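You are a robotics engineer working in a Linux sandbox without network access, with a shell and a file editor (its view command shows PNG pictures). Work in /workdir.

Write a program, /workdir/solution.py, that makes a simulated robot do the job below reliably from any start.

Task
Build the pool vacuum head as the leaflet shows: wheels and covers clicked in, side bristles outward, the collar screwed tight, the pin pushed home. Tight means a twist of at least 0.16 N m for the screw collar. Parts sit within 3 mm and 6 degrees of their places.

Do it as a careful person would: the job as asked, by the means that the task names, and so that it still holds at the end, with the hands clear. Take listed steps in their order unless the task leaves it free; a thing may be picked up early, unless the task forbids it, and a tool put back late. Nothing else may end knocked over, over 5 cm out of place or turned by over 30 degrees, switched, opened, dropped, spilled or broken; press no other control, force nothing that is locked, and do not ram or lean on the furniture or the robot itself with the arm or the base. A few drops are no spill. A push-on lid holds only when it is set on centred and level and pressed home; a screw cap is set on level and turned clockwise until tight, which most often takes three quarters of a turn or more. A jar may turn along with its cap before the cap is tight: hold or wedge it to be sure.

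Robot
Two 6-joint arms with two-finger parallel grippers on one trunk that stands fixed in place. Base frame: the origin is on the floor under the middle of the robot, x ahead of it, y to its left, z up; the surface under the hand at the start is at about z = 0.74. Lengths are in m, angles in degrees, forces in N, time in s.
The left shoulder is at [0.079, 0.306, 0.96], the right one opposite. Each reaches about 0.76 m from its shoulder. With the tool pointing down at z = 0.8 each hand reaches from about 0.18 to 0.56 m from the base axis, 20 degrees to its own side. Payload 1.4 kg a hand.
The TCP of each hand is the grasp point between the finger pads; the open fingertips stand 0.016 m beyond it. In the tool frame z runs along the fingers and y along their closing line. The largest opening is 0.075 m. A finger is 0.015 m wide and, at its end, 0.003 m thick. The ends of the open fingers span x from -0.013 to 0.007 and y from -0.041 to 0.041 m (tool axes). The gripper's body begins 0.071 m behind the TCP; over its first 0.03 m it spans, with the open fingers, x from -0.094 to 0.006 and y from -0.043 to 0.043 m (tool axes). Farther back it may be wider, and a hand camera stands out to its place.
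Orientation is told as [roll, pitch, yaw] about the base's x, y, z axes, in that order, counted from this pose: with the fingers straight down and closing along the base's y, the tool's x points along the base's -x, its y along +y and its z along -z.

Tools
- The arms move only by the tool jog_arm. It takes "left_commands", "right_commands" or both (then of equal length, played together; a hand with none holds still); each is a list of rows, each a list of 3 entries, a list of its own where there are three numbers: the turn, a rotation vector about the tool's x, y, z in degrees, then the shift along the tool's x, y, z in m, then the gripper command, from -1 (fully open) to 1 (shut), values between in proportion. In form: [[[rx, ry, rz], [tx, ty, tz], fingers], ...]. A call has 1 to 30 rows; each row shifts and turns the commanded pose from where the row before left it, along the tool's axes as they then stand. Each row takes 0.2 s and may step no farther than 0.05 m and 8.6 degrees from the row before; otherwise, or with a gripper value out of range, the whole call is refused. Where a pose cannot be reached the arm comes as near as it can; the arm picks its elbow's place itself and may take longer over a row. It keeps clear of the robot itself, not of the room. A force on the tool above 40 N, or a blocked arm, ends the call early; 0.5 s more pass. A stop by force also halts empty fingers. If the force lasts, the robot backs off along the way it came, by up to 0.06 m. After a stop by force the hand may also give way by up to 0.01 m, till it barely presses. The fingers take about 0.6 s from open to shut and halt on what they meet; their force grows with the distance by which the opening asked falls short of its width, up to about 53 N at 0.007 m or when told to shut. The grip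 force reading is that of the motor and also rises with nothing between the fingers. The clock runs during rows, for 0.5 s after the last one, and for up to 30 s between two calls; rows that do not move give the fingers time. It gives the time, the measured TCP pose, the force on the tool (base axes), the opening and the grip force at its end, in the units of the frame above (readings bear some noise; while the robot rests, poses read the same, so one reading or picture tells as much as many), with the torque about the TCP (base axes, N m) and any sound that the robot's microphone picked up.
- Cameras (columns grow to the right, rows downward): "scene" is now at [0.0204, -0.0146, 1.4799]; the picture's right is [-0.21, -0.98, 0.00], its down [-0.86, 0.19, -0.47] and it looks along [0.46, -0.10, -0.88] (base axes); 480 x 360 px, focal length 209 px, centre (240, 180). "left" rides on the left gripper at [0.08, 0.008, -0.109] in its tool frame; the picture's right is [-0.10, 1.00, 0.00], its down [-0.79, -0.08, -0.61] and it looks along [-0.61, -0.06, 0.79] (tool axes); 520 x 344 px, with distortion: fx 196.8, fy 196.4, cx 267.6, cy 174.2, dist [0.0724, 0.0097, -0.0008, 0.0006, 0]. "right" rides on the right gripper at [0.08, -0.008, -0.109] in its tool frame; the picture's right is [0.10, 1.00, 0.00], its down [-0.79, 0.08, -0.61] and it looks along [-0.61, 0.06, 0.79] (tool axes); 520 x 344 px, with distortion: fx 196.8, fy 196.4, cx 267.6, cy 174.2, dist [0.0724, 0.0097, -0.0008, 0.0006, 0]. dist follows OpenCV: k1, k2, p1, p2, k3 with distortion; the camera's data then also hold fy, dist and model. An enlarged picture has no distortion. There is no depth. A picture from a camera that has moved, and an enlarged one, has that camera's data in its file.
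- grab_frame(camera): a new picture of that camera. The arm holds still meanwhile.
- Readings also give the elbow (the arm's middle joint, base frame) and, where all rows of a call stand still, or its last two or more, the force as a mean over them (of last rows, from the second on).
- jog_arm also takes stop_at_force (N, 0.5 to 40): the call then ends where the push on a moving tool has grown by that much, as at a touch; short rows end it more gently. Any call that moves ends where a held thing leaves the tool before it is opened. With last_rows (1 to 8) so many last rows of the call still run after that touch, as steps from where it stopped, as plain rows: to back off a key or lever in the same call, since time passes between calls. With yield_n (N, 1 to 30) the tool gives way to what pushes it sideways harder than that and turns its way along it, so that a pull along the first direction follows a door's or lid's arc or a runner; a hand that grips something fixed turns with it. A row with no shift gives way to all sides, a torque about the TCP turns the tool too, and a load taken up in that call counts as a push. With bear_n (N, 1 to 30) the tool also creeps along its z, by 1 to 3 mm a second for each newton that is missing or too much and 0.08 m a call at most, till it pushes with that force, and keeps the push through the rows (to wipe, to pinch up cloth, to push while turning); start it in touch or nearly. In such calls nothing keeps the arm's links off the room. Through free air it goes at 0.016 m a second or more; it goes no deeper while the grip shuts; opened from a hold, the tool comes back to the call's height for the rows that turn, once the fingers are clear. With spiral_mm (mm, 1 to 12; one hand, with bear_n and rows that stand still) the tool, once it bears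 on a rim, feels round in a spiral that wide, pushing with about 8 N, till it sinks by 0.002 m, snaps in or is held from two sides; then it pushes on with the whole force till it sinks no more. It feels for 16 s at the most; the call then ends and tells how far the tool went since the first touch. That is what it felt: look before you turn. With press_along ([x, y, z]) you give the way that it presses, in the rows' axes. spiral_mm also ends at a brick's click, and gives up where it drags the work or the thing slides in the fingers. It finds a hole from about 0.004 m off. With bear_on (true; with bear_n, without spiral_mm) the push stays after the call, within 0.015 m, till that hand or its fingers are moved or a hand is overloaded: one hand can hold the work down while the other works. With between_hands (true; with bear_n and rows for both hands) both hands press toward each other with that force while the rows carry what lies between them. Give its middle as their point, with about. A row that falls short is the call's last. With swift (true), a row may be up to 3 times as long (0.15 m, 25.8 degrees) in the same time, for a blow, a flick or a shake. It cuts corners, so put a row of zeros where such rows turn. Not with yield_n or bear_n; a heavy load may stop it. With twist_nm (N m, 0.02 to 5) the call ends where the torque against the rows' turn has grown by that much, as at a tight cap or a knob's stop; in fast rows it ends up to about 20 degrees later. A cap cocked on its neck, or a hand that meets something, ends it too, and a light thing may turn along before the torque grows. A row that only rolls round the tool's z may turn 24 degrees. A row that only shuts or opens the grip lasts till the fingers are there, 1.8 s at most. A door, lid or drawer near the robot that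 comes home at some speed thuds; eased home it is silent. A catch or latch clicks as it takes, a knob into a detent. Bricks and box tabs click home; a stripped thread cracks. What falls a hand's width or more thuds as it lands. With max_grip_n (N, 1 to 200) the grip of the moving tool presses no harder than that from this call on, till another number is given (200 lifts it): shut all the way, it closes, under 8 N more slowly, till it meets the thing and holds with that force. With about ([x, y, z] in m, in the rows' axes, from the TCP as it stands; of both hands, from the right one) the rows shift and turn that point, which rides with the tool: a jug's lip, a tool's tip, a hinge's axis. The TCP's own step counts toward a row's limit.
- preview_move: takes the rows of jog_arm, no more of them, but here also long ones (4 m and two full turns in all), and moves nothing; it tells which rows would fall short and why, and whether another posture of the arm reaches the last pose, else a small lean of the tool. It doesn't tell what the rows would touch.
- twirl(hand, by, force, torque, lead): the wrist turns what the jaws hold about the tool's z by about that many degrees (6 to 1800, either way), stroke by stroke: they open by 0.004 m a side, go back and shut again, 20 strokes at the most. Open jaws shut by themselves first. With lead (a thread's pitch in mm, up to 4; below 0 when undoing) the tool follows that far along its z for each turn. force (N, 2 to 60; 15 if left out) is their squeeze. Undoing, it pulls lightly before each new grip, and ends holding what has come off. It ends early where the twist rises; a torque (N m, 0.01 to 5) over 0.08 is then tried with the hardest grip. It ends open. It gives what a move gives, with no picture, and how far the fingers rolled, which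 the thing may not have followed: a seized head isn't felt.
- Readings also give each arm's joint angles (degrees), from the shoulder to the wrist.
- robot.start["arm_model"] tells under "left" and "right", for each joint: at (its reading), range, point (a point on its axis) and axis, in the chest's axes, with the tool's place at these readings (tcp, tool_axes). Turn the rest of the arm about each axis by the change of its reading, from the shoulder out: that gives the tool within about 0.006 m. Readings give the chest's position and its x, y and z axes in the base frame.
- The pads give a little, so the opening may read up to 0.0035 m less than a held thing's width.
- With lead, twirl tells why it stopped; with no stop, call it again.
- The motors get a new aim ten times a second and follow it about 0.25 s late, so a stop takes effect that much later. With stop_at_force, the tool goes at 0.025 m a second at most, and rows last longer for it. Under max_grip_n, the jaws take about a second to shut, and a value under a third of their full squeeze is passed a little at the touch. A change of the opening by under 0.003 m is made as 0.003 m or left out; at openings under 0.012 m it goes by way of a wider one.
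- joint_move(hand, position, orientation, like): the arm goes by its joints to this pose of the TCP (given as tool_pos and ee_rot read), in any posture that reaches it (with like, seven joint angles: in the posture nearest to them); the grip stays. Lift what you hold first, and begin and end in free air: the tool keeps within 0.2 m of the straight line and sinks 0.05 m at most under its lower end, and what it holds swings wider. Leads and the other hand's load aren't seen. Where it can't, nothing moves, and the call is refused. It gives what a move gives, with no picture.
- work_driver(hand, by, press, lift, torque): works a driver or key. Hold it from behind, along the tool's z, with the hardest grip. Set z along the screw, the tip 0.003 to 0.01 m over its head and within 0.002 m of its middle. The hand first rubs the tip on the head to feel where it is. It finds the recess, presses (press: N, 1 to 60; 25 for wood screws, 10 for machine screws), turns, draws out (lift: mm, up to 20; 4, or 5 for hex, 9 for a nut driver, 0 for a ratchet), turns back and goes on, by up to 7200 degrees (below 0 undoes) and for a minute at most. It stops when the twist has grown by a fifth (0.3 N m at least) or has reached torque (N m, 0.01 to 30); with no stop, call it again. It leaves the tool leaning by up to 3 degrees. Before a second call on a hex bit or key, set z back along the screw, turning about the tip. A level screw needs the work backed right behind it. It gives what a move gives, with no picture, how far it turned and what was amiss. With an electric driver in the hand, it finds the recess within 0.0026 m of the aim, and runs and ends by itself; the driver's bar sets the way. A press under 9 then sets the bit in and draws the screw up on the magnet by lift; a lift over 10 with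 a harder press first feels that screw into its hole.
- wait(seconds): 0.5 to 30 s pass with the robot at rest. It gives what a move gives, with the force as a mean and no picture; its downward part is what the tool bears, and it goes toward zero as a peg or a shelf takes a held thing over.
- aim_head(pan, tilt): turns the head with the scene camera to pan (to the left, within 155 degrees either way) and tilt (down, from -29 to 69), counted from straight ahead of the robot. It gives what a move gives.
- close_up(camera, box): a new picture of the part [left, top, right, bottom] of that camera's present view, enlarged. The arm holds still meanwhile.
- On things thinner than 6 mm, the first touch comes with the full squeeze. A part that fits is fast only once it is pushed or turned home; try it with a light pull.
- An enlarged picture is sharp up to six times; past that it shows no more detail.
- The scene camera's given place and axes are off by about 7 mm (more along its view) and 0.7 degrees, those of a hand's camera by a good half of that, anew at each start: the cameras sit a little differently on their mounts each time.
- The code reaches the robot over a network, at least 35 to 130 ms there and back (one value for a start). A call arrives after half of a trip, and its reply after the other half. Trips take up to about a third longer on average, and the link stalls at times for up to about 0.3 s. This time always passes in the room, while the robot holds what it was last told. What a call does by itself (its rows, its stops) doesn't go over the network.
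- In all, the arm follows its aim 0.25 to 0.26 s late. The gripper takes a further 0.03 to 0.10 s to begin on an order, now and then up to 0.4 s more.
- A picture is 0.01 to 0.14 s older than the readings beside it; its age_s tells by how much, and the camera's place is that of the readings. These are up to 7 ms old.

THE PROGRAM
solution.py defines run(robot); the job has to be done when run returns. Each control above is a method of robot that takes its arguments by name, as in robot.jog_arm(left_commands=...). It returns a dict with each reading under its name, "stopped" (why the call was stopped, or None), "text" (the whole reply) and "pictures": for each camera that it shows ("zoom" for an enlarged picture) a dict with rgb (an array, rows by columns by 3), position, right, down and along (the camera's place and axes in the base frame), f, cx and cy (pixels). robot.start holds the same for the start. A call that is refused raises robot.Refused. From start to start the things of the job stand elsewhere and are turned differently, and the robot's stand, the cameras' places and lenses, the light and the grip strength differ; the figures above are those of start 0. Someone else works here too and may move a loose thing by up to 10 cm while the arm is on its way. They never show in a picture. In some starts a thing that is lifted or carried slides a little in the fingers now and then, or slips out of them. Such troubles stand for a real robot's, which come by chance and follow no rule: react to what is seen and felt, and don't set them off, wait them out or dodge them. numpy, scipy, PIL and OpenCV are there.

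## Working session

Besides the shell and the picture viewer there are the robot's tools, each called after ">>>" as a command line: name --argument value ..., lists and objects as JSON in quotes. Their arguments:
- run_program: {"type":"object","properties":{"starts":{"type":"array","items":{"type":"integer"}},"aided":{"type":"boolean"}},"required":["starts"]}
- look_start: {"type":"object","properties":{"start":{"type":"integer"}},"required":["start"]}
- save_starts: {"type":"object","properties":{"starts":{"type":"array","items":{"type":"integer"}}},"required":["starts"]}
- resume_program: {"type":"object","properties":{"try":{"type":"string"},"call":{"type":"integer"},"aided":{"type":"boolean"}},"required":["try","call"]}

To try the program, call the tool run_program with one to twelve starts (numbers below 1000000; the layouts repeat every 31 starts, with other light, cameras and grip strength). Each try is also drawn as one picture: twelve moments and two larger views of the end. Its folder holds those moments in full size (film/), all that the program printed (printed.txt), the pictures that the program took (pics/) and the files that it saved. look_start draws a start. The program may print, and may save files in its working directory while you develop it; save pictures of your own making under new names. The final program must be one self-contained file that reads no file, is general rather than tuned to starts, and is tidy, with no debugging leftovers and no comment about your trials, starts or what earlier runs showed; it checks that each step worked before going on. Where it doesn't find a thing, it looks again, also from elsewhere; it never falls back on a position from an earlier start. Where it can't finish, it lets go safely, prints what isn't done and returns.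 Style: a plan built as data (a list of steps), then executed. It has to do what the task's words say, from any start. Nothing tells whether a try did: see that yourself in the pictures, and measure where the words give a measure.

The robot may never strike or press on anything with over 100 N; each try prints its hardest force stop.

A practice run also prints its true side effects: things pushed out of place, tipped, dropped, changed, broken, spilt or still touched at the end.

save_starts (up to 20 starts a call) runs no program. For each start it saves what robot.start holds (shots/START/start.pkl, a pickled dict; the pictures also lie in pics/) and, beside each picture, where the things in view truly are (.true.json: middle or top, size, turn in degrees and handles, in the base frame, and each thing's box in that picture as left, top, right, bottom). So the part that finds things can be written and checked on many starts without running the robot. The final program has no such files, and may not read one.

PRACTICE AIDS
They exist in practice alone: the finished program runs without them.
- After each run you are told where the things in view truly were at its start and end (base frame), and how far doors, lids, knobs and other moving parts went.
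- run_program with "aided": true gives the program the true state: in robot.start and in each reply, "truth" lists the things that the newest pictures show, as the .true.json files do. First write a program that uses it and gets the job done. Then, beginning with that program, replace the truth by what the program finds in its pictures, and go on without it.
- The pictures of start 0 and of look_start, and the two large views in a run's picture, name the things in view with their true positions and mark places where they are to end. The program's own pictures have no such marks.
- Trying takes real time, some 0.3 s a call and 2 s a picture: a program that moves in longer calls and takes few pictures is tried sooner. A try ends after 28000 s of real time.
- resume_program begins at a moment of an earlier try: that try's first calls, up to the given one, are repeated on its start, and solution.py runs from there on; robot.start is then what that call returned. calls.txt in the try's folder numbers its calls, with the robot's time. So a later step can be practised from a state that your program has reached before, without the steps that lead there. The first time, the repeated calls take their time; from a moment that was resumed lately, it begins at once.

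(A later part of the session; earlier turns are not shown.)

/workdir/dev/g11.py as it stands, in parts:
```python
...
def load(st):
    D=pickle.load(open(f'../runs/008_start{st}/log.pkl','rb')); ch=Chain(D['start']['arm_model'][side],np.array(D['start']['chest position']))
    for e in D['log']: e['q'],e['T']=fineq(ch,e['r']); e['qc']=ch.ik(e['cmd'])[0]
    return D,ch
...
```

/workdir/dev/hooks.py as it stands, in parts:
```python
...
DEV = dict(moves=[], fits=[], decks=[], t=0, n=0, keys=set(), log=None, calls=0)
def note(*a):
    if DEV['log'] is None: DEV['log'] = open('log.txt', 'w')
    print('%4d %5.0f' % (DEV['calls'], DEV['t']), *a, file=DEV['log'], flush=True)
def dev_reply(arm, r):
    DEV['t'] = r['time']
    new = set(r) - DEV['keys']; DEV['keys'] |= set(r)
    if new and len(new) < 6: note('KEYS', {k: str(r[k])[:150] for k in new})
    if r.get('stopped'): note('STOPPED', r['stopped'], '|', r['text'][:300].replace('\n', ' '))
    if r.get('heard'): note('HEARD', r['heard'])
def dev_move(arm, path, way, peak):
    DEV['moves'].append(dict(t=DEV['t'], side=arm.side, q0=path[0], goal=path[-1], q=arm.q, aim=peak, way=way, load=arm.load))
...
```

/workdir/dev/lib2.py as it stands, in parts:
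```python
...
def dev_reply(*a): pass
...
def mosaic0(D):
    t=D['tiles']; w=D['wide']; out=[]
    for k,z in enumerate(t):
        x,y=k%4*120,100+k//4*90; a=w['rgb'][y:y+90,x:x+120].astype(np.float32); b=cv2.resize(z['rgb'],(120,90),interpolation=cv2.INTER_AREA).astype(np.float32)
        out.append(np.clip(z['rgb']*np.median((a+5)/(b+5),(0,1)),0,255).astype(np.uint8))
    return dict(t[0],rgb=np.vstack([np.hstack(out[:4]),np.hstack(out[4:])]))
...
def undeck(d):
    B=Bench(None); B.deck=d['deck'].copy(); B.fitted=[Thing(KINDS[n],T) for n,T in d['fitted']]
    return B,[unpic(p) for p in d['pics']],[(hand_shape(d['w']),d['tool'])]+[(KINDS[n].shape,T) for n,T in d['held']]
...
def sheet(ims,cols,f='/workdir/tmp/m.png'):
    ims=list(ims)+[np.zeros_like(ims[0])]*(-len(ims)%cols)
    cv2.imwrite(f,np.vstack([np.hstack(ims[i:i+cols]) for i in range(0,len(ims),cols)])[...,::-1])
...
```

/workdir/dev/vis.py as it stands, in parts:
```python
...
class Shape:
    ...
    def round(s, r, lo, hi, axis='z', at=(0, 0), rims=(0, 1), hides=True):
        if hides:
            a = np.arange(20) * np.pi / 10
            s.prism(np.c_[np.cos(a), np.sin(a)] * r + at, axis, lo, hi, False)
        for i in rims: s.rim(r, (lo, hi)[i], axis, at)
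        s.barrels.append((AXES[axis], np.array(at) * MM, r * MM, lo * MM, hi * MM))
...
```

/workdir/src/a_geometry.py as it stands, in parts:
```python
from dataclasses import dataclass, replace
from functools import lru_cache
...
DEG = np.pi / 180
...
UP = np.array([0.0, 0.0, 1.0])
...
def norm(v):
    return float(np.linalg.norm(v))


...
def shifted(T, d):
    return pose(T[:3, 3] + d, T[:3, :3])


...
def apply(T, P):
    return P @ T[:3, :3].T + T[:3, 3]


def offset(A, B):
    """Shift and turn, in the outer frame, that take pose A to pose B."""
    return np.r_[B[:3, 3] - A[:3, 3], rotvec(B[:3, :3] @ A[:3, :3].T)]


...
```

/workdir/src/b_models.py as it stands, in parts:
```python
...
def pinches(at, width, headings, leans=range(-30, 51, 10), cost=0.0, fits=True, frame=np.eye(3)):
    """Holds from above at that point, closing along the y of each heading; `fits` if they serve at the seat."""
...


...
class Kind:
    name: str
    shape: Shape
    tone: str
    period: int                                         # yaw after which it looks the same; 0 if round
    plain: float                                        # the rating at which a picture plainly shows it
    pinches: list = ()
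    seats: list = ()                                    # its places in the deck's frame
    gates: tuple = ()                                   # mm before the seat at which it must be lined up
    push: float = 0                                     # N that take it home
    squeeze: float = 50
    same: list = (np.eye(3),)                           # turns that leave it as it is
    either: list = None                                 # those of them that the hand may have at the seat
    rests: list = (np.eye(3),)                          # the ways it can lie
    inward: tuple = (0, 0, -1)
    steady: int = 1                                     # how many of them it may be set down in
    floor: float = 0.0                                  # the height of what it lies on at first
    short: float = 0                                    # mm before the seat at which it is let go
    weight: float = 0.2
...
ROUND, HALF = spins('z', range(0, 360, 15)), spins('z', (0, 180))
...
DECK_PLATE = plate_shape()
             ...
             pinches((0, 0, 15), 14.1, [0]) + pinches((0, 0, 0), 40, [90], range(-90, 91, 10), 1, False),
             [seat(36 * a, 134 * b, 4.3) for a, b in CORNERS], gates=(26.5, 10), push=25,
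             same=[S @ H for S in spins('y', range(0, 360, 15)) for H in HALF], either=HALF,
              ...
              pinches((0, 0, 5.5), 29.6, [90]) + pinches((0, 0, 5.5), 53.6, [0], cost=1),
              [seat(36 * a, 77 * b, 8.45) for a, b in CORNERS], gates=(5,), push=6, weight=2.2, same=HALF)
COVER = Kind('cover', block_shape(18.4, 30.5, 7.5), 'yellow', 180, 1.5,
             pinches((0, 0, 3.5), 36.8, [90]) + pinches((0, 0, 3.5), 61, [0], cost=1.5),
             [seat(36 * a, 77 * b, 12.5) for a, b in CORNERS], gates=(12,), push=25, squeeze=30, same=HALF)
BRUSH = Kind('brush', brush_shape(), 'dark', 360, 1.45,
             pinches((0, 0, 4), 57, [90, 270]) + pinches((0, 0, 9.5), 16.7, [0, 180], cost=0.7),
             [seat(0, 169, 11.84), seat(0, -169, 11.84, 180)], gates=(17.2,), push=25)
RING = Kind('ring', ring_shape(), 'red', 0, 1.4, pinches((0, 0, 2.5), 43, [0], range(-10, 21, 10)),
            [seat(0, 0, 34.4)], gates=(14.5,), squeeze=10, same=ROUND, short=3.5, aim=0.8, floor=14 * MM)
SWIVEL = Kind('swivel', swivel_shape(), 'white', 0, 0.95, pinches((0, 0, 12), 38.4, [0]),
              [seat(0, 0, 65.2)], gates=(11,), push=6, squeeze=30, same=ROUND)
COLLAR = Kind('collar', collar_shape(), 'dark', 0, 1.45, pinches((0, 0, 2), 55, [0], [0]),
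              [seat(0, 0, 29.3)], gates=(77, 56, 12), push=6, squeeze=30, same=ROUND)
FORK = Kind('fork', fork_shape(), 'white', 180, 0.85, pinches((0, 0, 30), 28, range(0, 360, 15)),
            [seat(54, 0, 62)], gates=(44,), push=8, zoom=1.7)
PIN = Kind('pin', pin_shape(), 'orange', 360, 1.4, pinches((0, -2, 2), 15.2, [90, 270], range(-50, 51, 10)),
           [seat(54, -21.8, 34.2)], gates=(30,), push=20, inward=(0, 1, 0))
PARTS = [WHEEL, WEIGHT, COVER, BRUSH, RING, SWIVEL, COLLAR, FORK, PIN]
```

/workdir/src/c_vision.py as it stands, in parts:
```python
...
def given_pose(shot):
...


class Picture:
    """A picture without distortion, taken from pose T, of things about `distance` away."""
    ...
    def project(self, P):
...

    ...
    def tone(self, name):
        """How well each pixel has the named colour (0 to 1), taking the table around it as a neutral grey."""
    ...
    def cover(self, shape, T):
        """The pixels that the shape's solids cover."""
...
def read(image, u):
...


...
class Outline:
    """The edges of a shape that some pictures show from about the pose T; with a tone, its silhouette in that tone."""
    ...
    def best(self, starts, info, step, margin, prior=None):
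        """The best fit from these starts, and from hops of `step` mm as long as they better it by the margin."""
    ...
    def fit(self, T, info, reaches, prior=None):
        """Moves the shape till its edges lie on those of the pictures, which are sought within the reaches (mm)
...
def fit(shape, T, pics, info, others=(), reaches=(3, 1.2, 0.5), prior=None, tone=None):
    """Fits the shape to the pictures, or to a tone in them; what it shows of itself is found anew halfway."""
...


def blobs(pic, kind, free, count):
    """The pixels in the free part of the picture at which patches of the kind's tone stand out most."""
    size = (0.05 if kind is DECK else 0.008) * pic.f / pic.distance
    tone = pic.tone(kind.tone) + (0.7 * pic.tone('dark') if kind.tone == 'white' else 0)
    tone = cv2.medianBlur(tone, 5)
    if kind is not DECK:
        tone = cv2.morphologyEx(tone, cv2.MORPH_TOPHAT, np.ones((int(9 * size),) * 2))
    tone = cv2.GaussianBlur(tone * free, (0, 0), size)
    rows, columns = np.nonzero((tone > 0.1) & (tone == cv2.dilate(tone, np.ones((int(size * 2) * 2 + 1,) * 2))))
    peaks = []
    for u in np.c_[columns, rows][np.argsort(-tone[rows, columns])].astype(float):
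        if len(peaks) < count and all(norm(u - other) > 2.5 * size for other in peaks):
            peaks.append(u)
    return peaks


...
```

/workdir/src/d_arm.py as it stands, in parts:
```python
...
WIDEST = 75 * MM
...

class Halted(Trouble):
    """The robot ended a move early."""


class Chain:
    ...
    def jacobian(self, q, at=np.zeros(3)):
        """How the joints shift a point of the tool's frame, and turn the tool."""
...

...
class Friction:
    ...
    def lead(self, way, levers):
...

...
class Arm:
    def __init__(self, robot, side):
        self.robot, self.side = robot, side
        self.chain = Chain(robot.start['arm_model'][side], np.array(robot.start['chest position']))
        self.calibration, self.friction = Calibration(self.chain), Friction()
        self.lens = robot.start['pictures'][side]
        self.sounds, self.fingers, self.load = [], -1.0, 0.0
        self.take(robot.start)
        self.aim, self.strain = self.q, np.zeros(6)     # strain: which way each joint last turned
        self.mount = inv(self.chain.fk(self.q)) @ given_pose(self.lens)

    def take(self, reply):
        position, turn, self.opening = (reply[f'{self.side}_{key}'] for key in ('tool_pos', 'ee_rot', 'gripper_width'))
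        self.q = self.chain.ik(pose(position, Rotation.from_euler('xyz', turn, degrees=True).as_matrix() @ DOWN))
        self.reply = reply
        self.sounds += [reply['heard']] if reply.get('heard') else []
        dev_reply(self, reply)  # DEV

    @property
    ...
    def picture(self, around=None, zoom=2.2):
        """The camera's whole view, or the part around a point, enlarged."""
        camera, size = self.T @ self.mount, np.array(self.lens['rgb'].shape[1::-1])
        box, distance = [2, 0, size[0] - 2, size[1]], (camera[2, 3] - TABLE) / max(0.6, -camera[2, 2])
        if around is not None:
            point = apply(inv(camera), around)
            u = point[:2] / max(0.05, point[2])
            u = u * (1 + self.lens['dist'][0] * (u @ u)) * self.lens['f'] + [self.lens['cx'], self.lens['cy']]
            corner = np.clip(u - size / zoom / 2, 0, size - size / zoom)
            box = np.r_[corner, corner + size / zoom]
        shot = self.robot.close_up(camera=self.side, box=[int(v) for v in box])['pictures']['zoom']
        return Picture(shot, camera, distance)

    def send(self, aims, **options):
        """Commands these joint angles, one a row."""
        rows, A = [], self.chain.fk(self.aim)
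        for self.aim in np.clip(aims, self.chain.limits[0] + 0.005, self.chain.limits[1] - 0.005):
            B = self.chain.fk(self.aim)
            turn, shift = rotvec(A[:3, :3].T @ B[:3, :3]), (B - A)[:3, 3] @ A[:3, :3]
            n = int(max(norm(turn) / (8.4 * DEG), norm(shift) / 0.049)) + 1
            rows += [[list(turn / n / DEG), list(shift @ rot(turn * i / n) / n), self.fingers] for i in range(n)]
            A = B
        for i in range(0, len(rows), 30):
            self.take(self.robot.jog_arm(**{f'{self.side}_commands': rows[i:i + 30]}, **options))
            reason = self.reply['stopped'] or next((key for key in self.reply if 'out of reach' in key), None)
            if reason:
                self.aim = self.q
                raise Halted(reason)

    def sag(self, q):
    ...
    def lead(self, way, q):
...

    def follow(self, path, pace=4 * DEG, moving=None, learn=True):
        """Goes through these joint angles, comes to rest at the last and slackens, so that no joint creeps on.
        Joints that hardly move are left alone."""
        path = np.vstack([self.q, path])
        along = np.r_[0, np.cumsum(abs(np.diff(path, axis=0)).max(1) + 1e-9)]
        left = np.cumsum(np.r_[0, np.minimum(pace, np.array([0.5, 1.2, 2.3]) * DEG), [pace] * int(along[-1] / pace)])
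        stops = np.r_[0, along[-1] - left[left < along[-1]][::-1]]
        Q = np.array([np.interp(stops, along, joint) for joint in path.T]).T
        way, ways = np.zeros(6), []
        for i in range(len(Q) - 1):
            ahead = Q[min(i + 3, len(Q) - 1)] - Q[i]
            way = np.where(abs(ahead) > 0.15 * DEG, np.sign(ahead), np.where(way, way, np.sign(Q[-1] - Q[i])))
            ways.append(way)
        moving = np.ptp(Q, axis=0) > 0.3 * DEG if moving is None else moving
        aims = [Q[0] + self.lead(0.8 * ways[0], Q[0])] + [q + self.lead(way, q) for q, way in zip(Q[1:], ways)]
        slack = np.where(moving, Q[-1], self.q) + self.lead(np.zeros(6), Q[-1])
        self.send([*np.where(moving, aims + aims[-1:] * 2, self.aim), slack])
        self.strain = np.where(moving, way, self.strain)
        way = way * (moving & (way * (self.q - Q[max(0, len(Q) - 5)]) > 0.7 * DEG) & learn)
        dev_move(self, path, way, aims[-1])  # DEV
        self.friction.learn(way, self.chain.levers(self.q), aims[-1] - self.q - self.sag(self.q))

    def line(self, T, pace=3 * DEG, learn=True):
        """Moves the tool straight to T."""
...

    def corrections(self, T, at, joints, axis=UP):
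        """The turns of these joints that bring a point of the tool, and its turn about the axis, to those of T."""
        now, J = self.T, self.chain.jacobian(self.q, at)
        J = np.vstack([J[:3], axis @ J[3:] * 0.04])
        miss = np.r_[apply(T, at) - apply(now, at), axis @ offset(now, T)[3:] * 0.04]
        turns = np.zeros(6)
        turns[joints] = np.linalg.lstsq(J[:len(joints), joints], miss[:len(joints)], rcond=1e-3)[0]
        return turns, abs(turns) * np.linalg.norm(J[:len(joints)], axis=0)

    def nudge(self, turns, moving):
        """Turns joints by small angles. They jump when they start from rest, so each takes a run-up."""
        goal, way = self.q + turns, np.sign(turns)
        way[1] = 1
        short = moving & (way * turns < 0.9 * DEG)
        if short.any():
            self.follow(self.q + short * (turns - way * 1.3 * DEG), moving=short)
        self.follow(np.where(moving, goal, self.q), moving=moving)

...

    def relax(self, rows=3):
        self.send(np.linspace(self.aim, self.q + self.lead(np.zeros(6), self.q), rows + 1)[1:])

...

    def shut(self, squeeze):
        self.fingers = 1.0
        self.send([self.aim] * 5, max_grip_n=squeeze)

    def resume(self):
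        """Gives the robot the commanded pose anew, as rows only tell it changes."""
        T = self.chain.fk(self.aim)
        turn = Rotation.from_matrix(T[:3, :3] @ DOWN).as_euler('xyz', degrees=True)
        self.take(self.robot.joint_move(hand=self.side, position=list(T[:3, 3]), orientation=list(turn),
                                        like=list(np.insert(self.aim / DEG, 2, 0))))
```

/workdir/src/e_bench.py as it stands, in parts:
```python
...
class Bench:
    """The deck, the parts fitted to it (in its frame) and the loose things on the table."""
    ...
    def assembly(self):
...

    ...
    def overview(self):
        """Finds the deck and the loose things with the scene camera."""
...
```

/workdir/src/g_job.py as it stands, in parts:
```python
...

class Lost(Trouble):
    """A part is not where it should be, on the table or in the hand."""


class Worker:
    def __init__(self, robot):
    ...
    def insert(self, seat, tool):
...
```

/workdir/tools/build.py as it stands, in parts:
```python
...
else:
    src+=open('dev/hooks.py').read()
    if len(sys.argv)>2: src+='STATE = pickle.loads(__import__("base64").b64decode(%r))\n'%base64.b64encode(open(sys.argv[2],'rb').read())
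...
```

View /workdir/tmp/m.png

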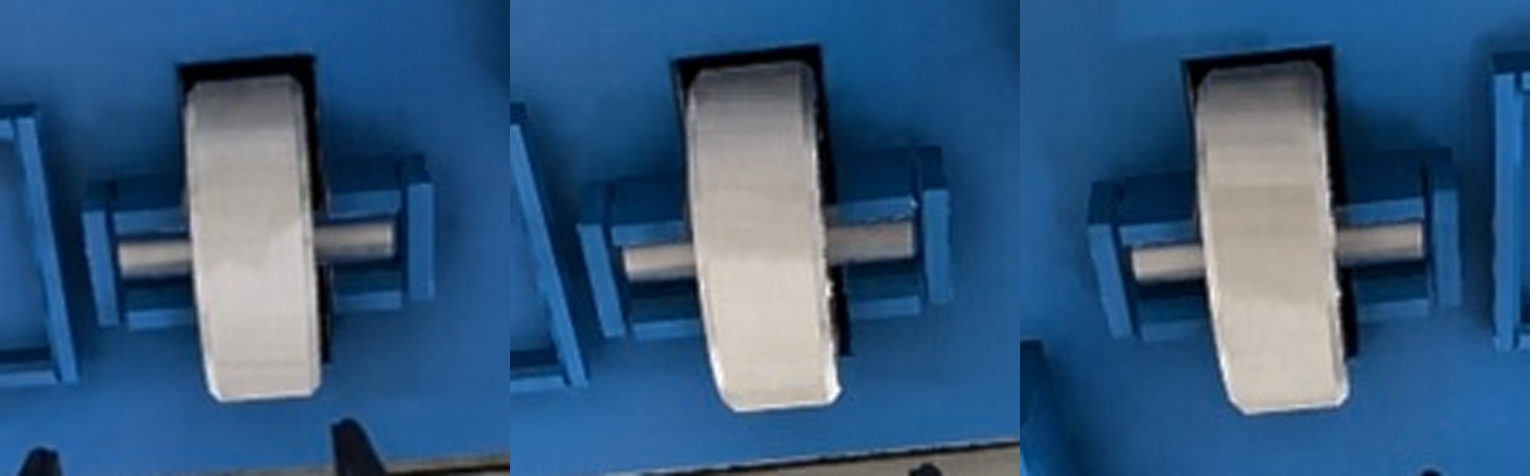

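```bash
cd /workdir; cp -r src tmp/src_012; python - <<'E'
p='src/b_models.py'; s=open(p).read()
s=s.replace('''    push: float = 0                                     # N that take it home
''','''    pushes: tuple = (6,)                                # N with which it is pushed home, in turn
    clicks: bool = False
''')
s=s.replace("gates=(26.5, 10), push=25,","gates=(26.5, 10), pushes=(10, 20), clicks=True,")
s=s.replace("gates=(5,), push=6, weight=2.2","gates=(5,), weight=2.2")
s=s.replace("gates=(12,), push=25, squeeze=30, same=HALF)","gates=(12,), pushes=(10, 20), clicks=True,\n             squeeze=40, same=HALF)")
s=s.replace("gates=(17.2,), push=25)","gates=(17.2,), pushes=(10, 18))")
s=s.replace("pinches((0, 0, 2.5), 43, [0], range(-10, 21, 10))","pinches((0, 0, 3), 43, [0], range(-20, 41, 10))")
s=s.replace("gates=(14.5,), squeeze=10,","gates=(14.5,), pushes=(), squeeze=10,")
s=s.replace("gates=(11,), push=6, squeeze=30","gates=(11,), squeeze=30")
s=s.replace("pinches((0, 0, 2), 55, [0], [0])","pinches((0, 0, 3), 55, [0], range(-10, 41, 10))")
s=s.replace("gates=(77, 56, 12), push=6, squeeze=30, same=ROUND)","gates=(77, 56, 12), pushes=(4,), squeeze=30, same=ROUND, short=4)")
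s=s.replace("gates=(44,), push=8, zoom=1.7)","gates=(44, 15.6), zoom=1.7)")
s=s.replace("gates=(30,), push=20, inward=(0, 1, 0))","gates=(30, 24), pushes=(), inward=(0, 1, 0), short=8)")
open(p,'w').write(s)

p='src/c_vision.py'; s=open(p).read()
s=s.replace('''def blobs(pic, kind''','''def measure(shape, T, pics, info, others, prior=None):
    """Fits the shape to the pictures from about T, taking care not to settle on a neighbouring edge."""
    prior = T if prior is None else prior
    T = Outline(shape, T, pics, others).best([T], info, 2.5, 0.04, prior)[0]
    return fit(shape, T, pics, info, others, (1.2, 0.6), prior)


def blobs(pic, kind''')
open(p,'w').write(s)

p='src/d_arm.py'; s=open(p).read()
s=s.replace('''        shot = self.robot.close_up(camera=self.side, box=[int(v) for v in box])['pictures']['zoom']
        return Picture(shot, camera, distance)
''','''        reply = self.robot.close_up(camera=self.side, box=[int(v) for v in box])
        self.listen(reply)
        return Picture(reply['pictures']['zoom'], camera, distance)
''')
s=s.replace('''        self.sounds += [reply['heard']] if reply.get('heard') else []
        dev_reply(self, reply)  # DEV
''','''        self.listen(reply)
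        dev_reply(self, reply)  # DEV

    def listen(self, reply):
        self.sounds += str(reply.get('heard') or '')
        if reply.get('heard'): note('HEARD', reply['heard'])  # DEV
''')
s=s.replace("self.sounds, self.fingers, self.load = [], -1.0, 0.0","self.sounds, self.fingers, self.load = '', -1.0, 0.0")
s=s.replace('''                self.aim = self.q
                raise Halted(reason)
''','''                self.aim = self.q + self.lead(np.zeros(6), self.q)
                self.resume()
                raise Halted(reason)
''')
s=s.replace("def follow(self, path, pace=4 * DEG, moving=None, learn=True):","def follow(self, path, pace=4 * DEG, moving=None, learn=True, **options):")
s=s.replace("self.send([*np.where(moving, aims + aims[-1:] * 2, self.aim), slack])","self.send([*np.where(moving, aims + aims[-1:] * 2, self.aim), slack], **options)")
old=s[s.index("    def corrections(self"):s.index("    def nudge(self")]
new='''    def corrections(self, T, at, joints, free=(0, 0, 0)):
        """The turns of these joints that bring a point of the tool to its place in T, but for a shift along `free`;
        with the last joint, the tool's heading too. Also how far each of the turns moves the point."""
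        now, rows = self.T, [0, 1, 2, 5][:3 + (5 in joints)]
        lever = np.array([1, 1, 1, 0.04, 0.04, 0.04])
        J = (self.chain.jacobian(self.q, at) * lever[:, None])[rows]
        miss = (np.r_[apply(T, at) - apply(now, at), offset(now, T)[3:]] * lever)[rows]
        turns = np.zeros(6)
        turns[joints] = np.linalg.lstsq(np.c_[J[:, joints], [*free, 0][:len(rows)]], miss, rcond=1e-3)[0][:-1]
        return turns, abs(turns) * np.linalg.norm(J, axis=0)

'''
s=s.replace(old,new)
old=s[s.index("    def relax(self"):s.index("    def shut(self")]
new='''    def wiggle(self):
        """Circles and rocks the wrist about its present aim, a little wider than its friction holds."""
        phase, size = np.arange(24) * np.pi / 4, np.linspace(1.3, 2.4, 24) * DEG
        sway = np.c_[np.zeros((24, 3)), np.cos(phase), np.sin(phase), np.sin(0.6 * phase)] * size[:, None]
        self.send([*(self.aim + sway), self.aim, self.aim])

    def relax(self, rows=3):
        self.send(np.linspace(self.aim, self.q + self.lead(np.zeros(6), self.q), rows + 1)[1:])

    def rise(self, height):
        self.line(shifted(self.T, UP * height), learn=False)

    def prepare(self, width):
        """Has the fingers open that wide during the next move."""
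        self.fingers = float(np.clip(1 - 2 * width / WIDEST, -1, 1))

    def open(self, width):
        self.prepare(width)
        self.send([self.aim] * 3)

'''
s=s.replace(old,new)
old=s[s.index("        self.take(self.robot.joint_move("):]
new='''        with suppress(self.robot.Refused):
            self.take(self.robot.joint_move(hand=self.side, position=list(T[:3, 3]), orientation=list(turn),
                                            like=list(np.insert(self.aim / DEG, 2, 0))))
'''
s=s.replace(old,new)
s=s.replace('''class Halted(Trouble):''','''class Lost(Trouble):
    """A thing is not where it should be, on the table or in the hand."""


class Halted(Trouble):''')
open(p,'w').write(s)
p='src/a_geometry.py'; s=open(p).read()
s=s.replace("from dataclasses import","from contextlib import suppress\nfrom dataclasses import")
open(p,'w').write(s)
p='dev/hooks.py'; s=open(p).read()
s=s.replace("    if r.get('heard'): note('HEARD', r['heard'])\n","")
open(p,'w').write(s)
E
cd dev; cat > j6.py <<'E'
from lib2 import *
import lib2
D=pickle.load(open(f'../runs/009_start35/scene.pkl','rb')); m=mosaic0(D); pic=Picture(m,given_pose(m),.85)
lib2.mosaic=lambda r: pic
old=Bench.candidates
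def c(self,kind,*a):
    r=list(old(self,kind,*a))
    if kind is FORK: print([('%.2f'%s,T[:2,3].round(3)) for s,k,T in r])
    return r
Bench.candidates=c
B=Bench(None); B.overview(); t=[t for t in D['truth'] if 'pole' in t['name']][0]; print(t['centre'],[(x.kind.name,x.T[:2,3]) for x in B.loose if x.kind.tone=='white'])
u=pic.project(np.array(t['centre'])).astype(int); sl=np.s_[u[1]-120:u[1]+120,u[0]-160:u[0]+160]
sheet([pic.rgb[sl],np.dstack([(pic.tone('white')*255).astype(np.uint8)[sl]]*3)],2)
# blue share for right deck fits
V=[]
for run in ['012_start31','012_start33','012_start40','012_start49']:
    Dk=pickle.load(open(f'../runs/{run}/data.pkl','rb'))['decks']; G=pickle.load(open(f'../runs/{run}/gt.pkl','rb'))
    for d in Dk:
        if d['n'] not in G: continue
        B,pics,hand=undeck(d); row=[]
        for sh in ([0,0,0],[.03,0,0],[-.03,0,0],[0,.057,0]):
            T=shifted(G[d['n']][0],np.array(sh)); m=pics[0].cover(DECK_PLATE,T)
            for s,M in hand+B.assembly()[1:]: m&=1-pics[0].cover(s,M)
            row.append(cv2.mean(pics[0].tone('blue'),m)[0])
        V.append(row)
print(np.percentile(V,[0,5,50,95,100],axis=0))
E
OMP_NUM_THREADS=1 python j6.py
```

```text
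[('0.22', array([ 0.4 , -0.34])), ('0.53', array([ 0.57, -0.25])), ('0.29', array([ 0.56, -0.29])), ('0.57', array([ 0.56, -0.  ])), ('0.46', array([0.49, 0.32])), ('0.44', array([0.57, 0.35])), ('0.27', array([0.53, 0.4 ])), ('0.36', array([0.32, 0.35])), ('0.45', array([0.3 , 0.26])), ('0.36', array([0.32, 0.35])), ('0.42', array([0.66, 0.27])), ('0.28', array([0.28, 0.14])), ('0.17', array([ 0.35, -0.44])), ('0.66', array([ 0.67, -0.67]))]
[0.585, -0.216, 0.802] [('swivel', array([ 0.62, -0.  ])), ('wheel', array([0.5 , 0.33])), ('wheel', array([0.61, 0.45])), ('wheel', array([0.57, 0.35])), ('wheel', array([0.66, 0.28]))]
[[0.56 0.56 0.56 0.43]
 [0.82 0.7  0.63 0.54]
 [0.96 0.84 0.76 0.92]
 [0.98 0.91 0.96 0.98]
 [0.99 0.93 0.97 1.  ]]
```

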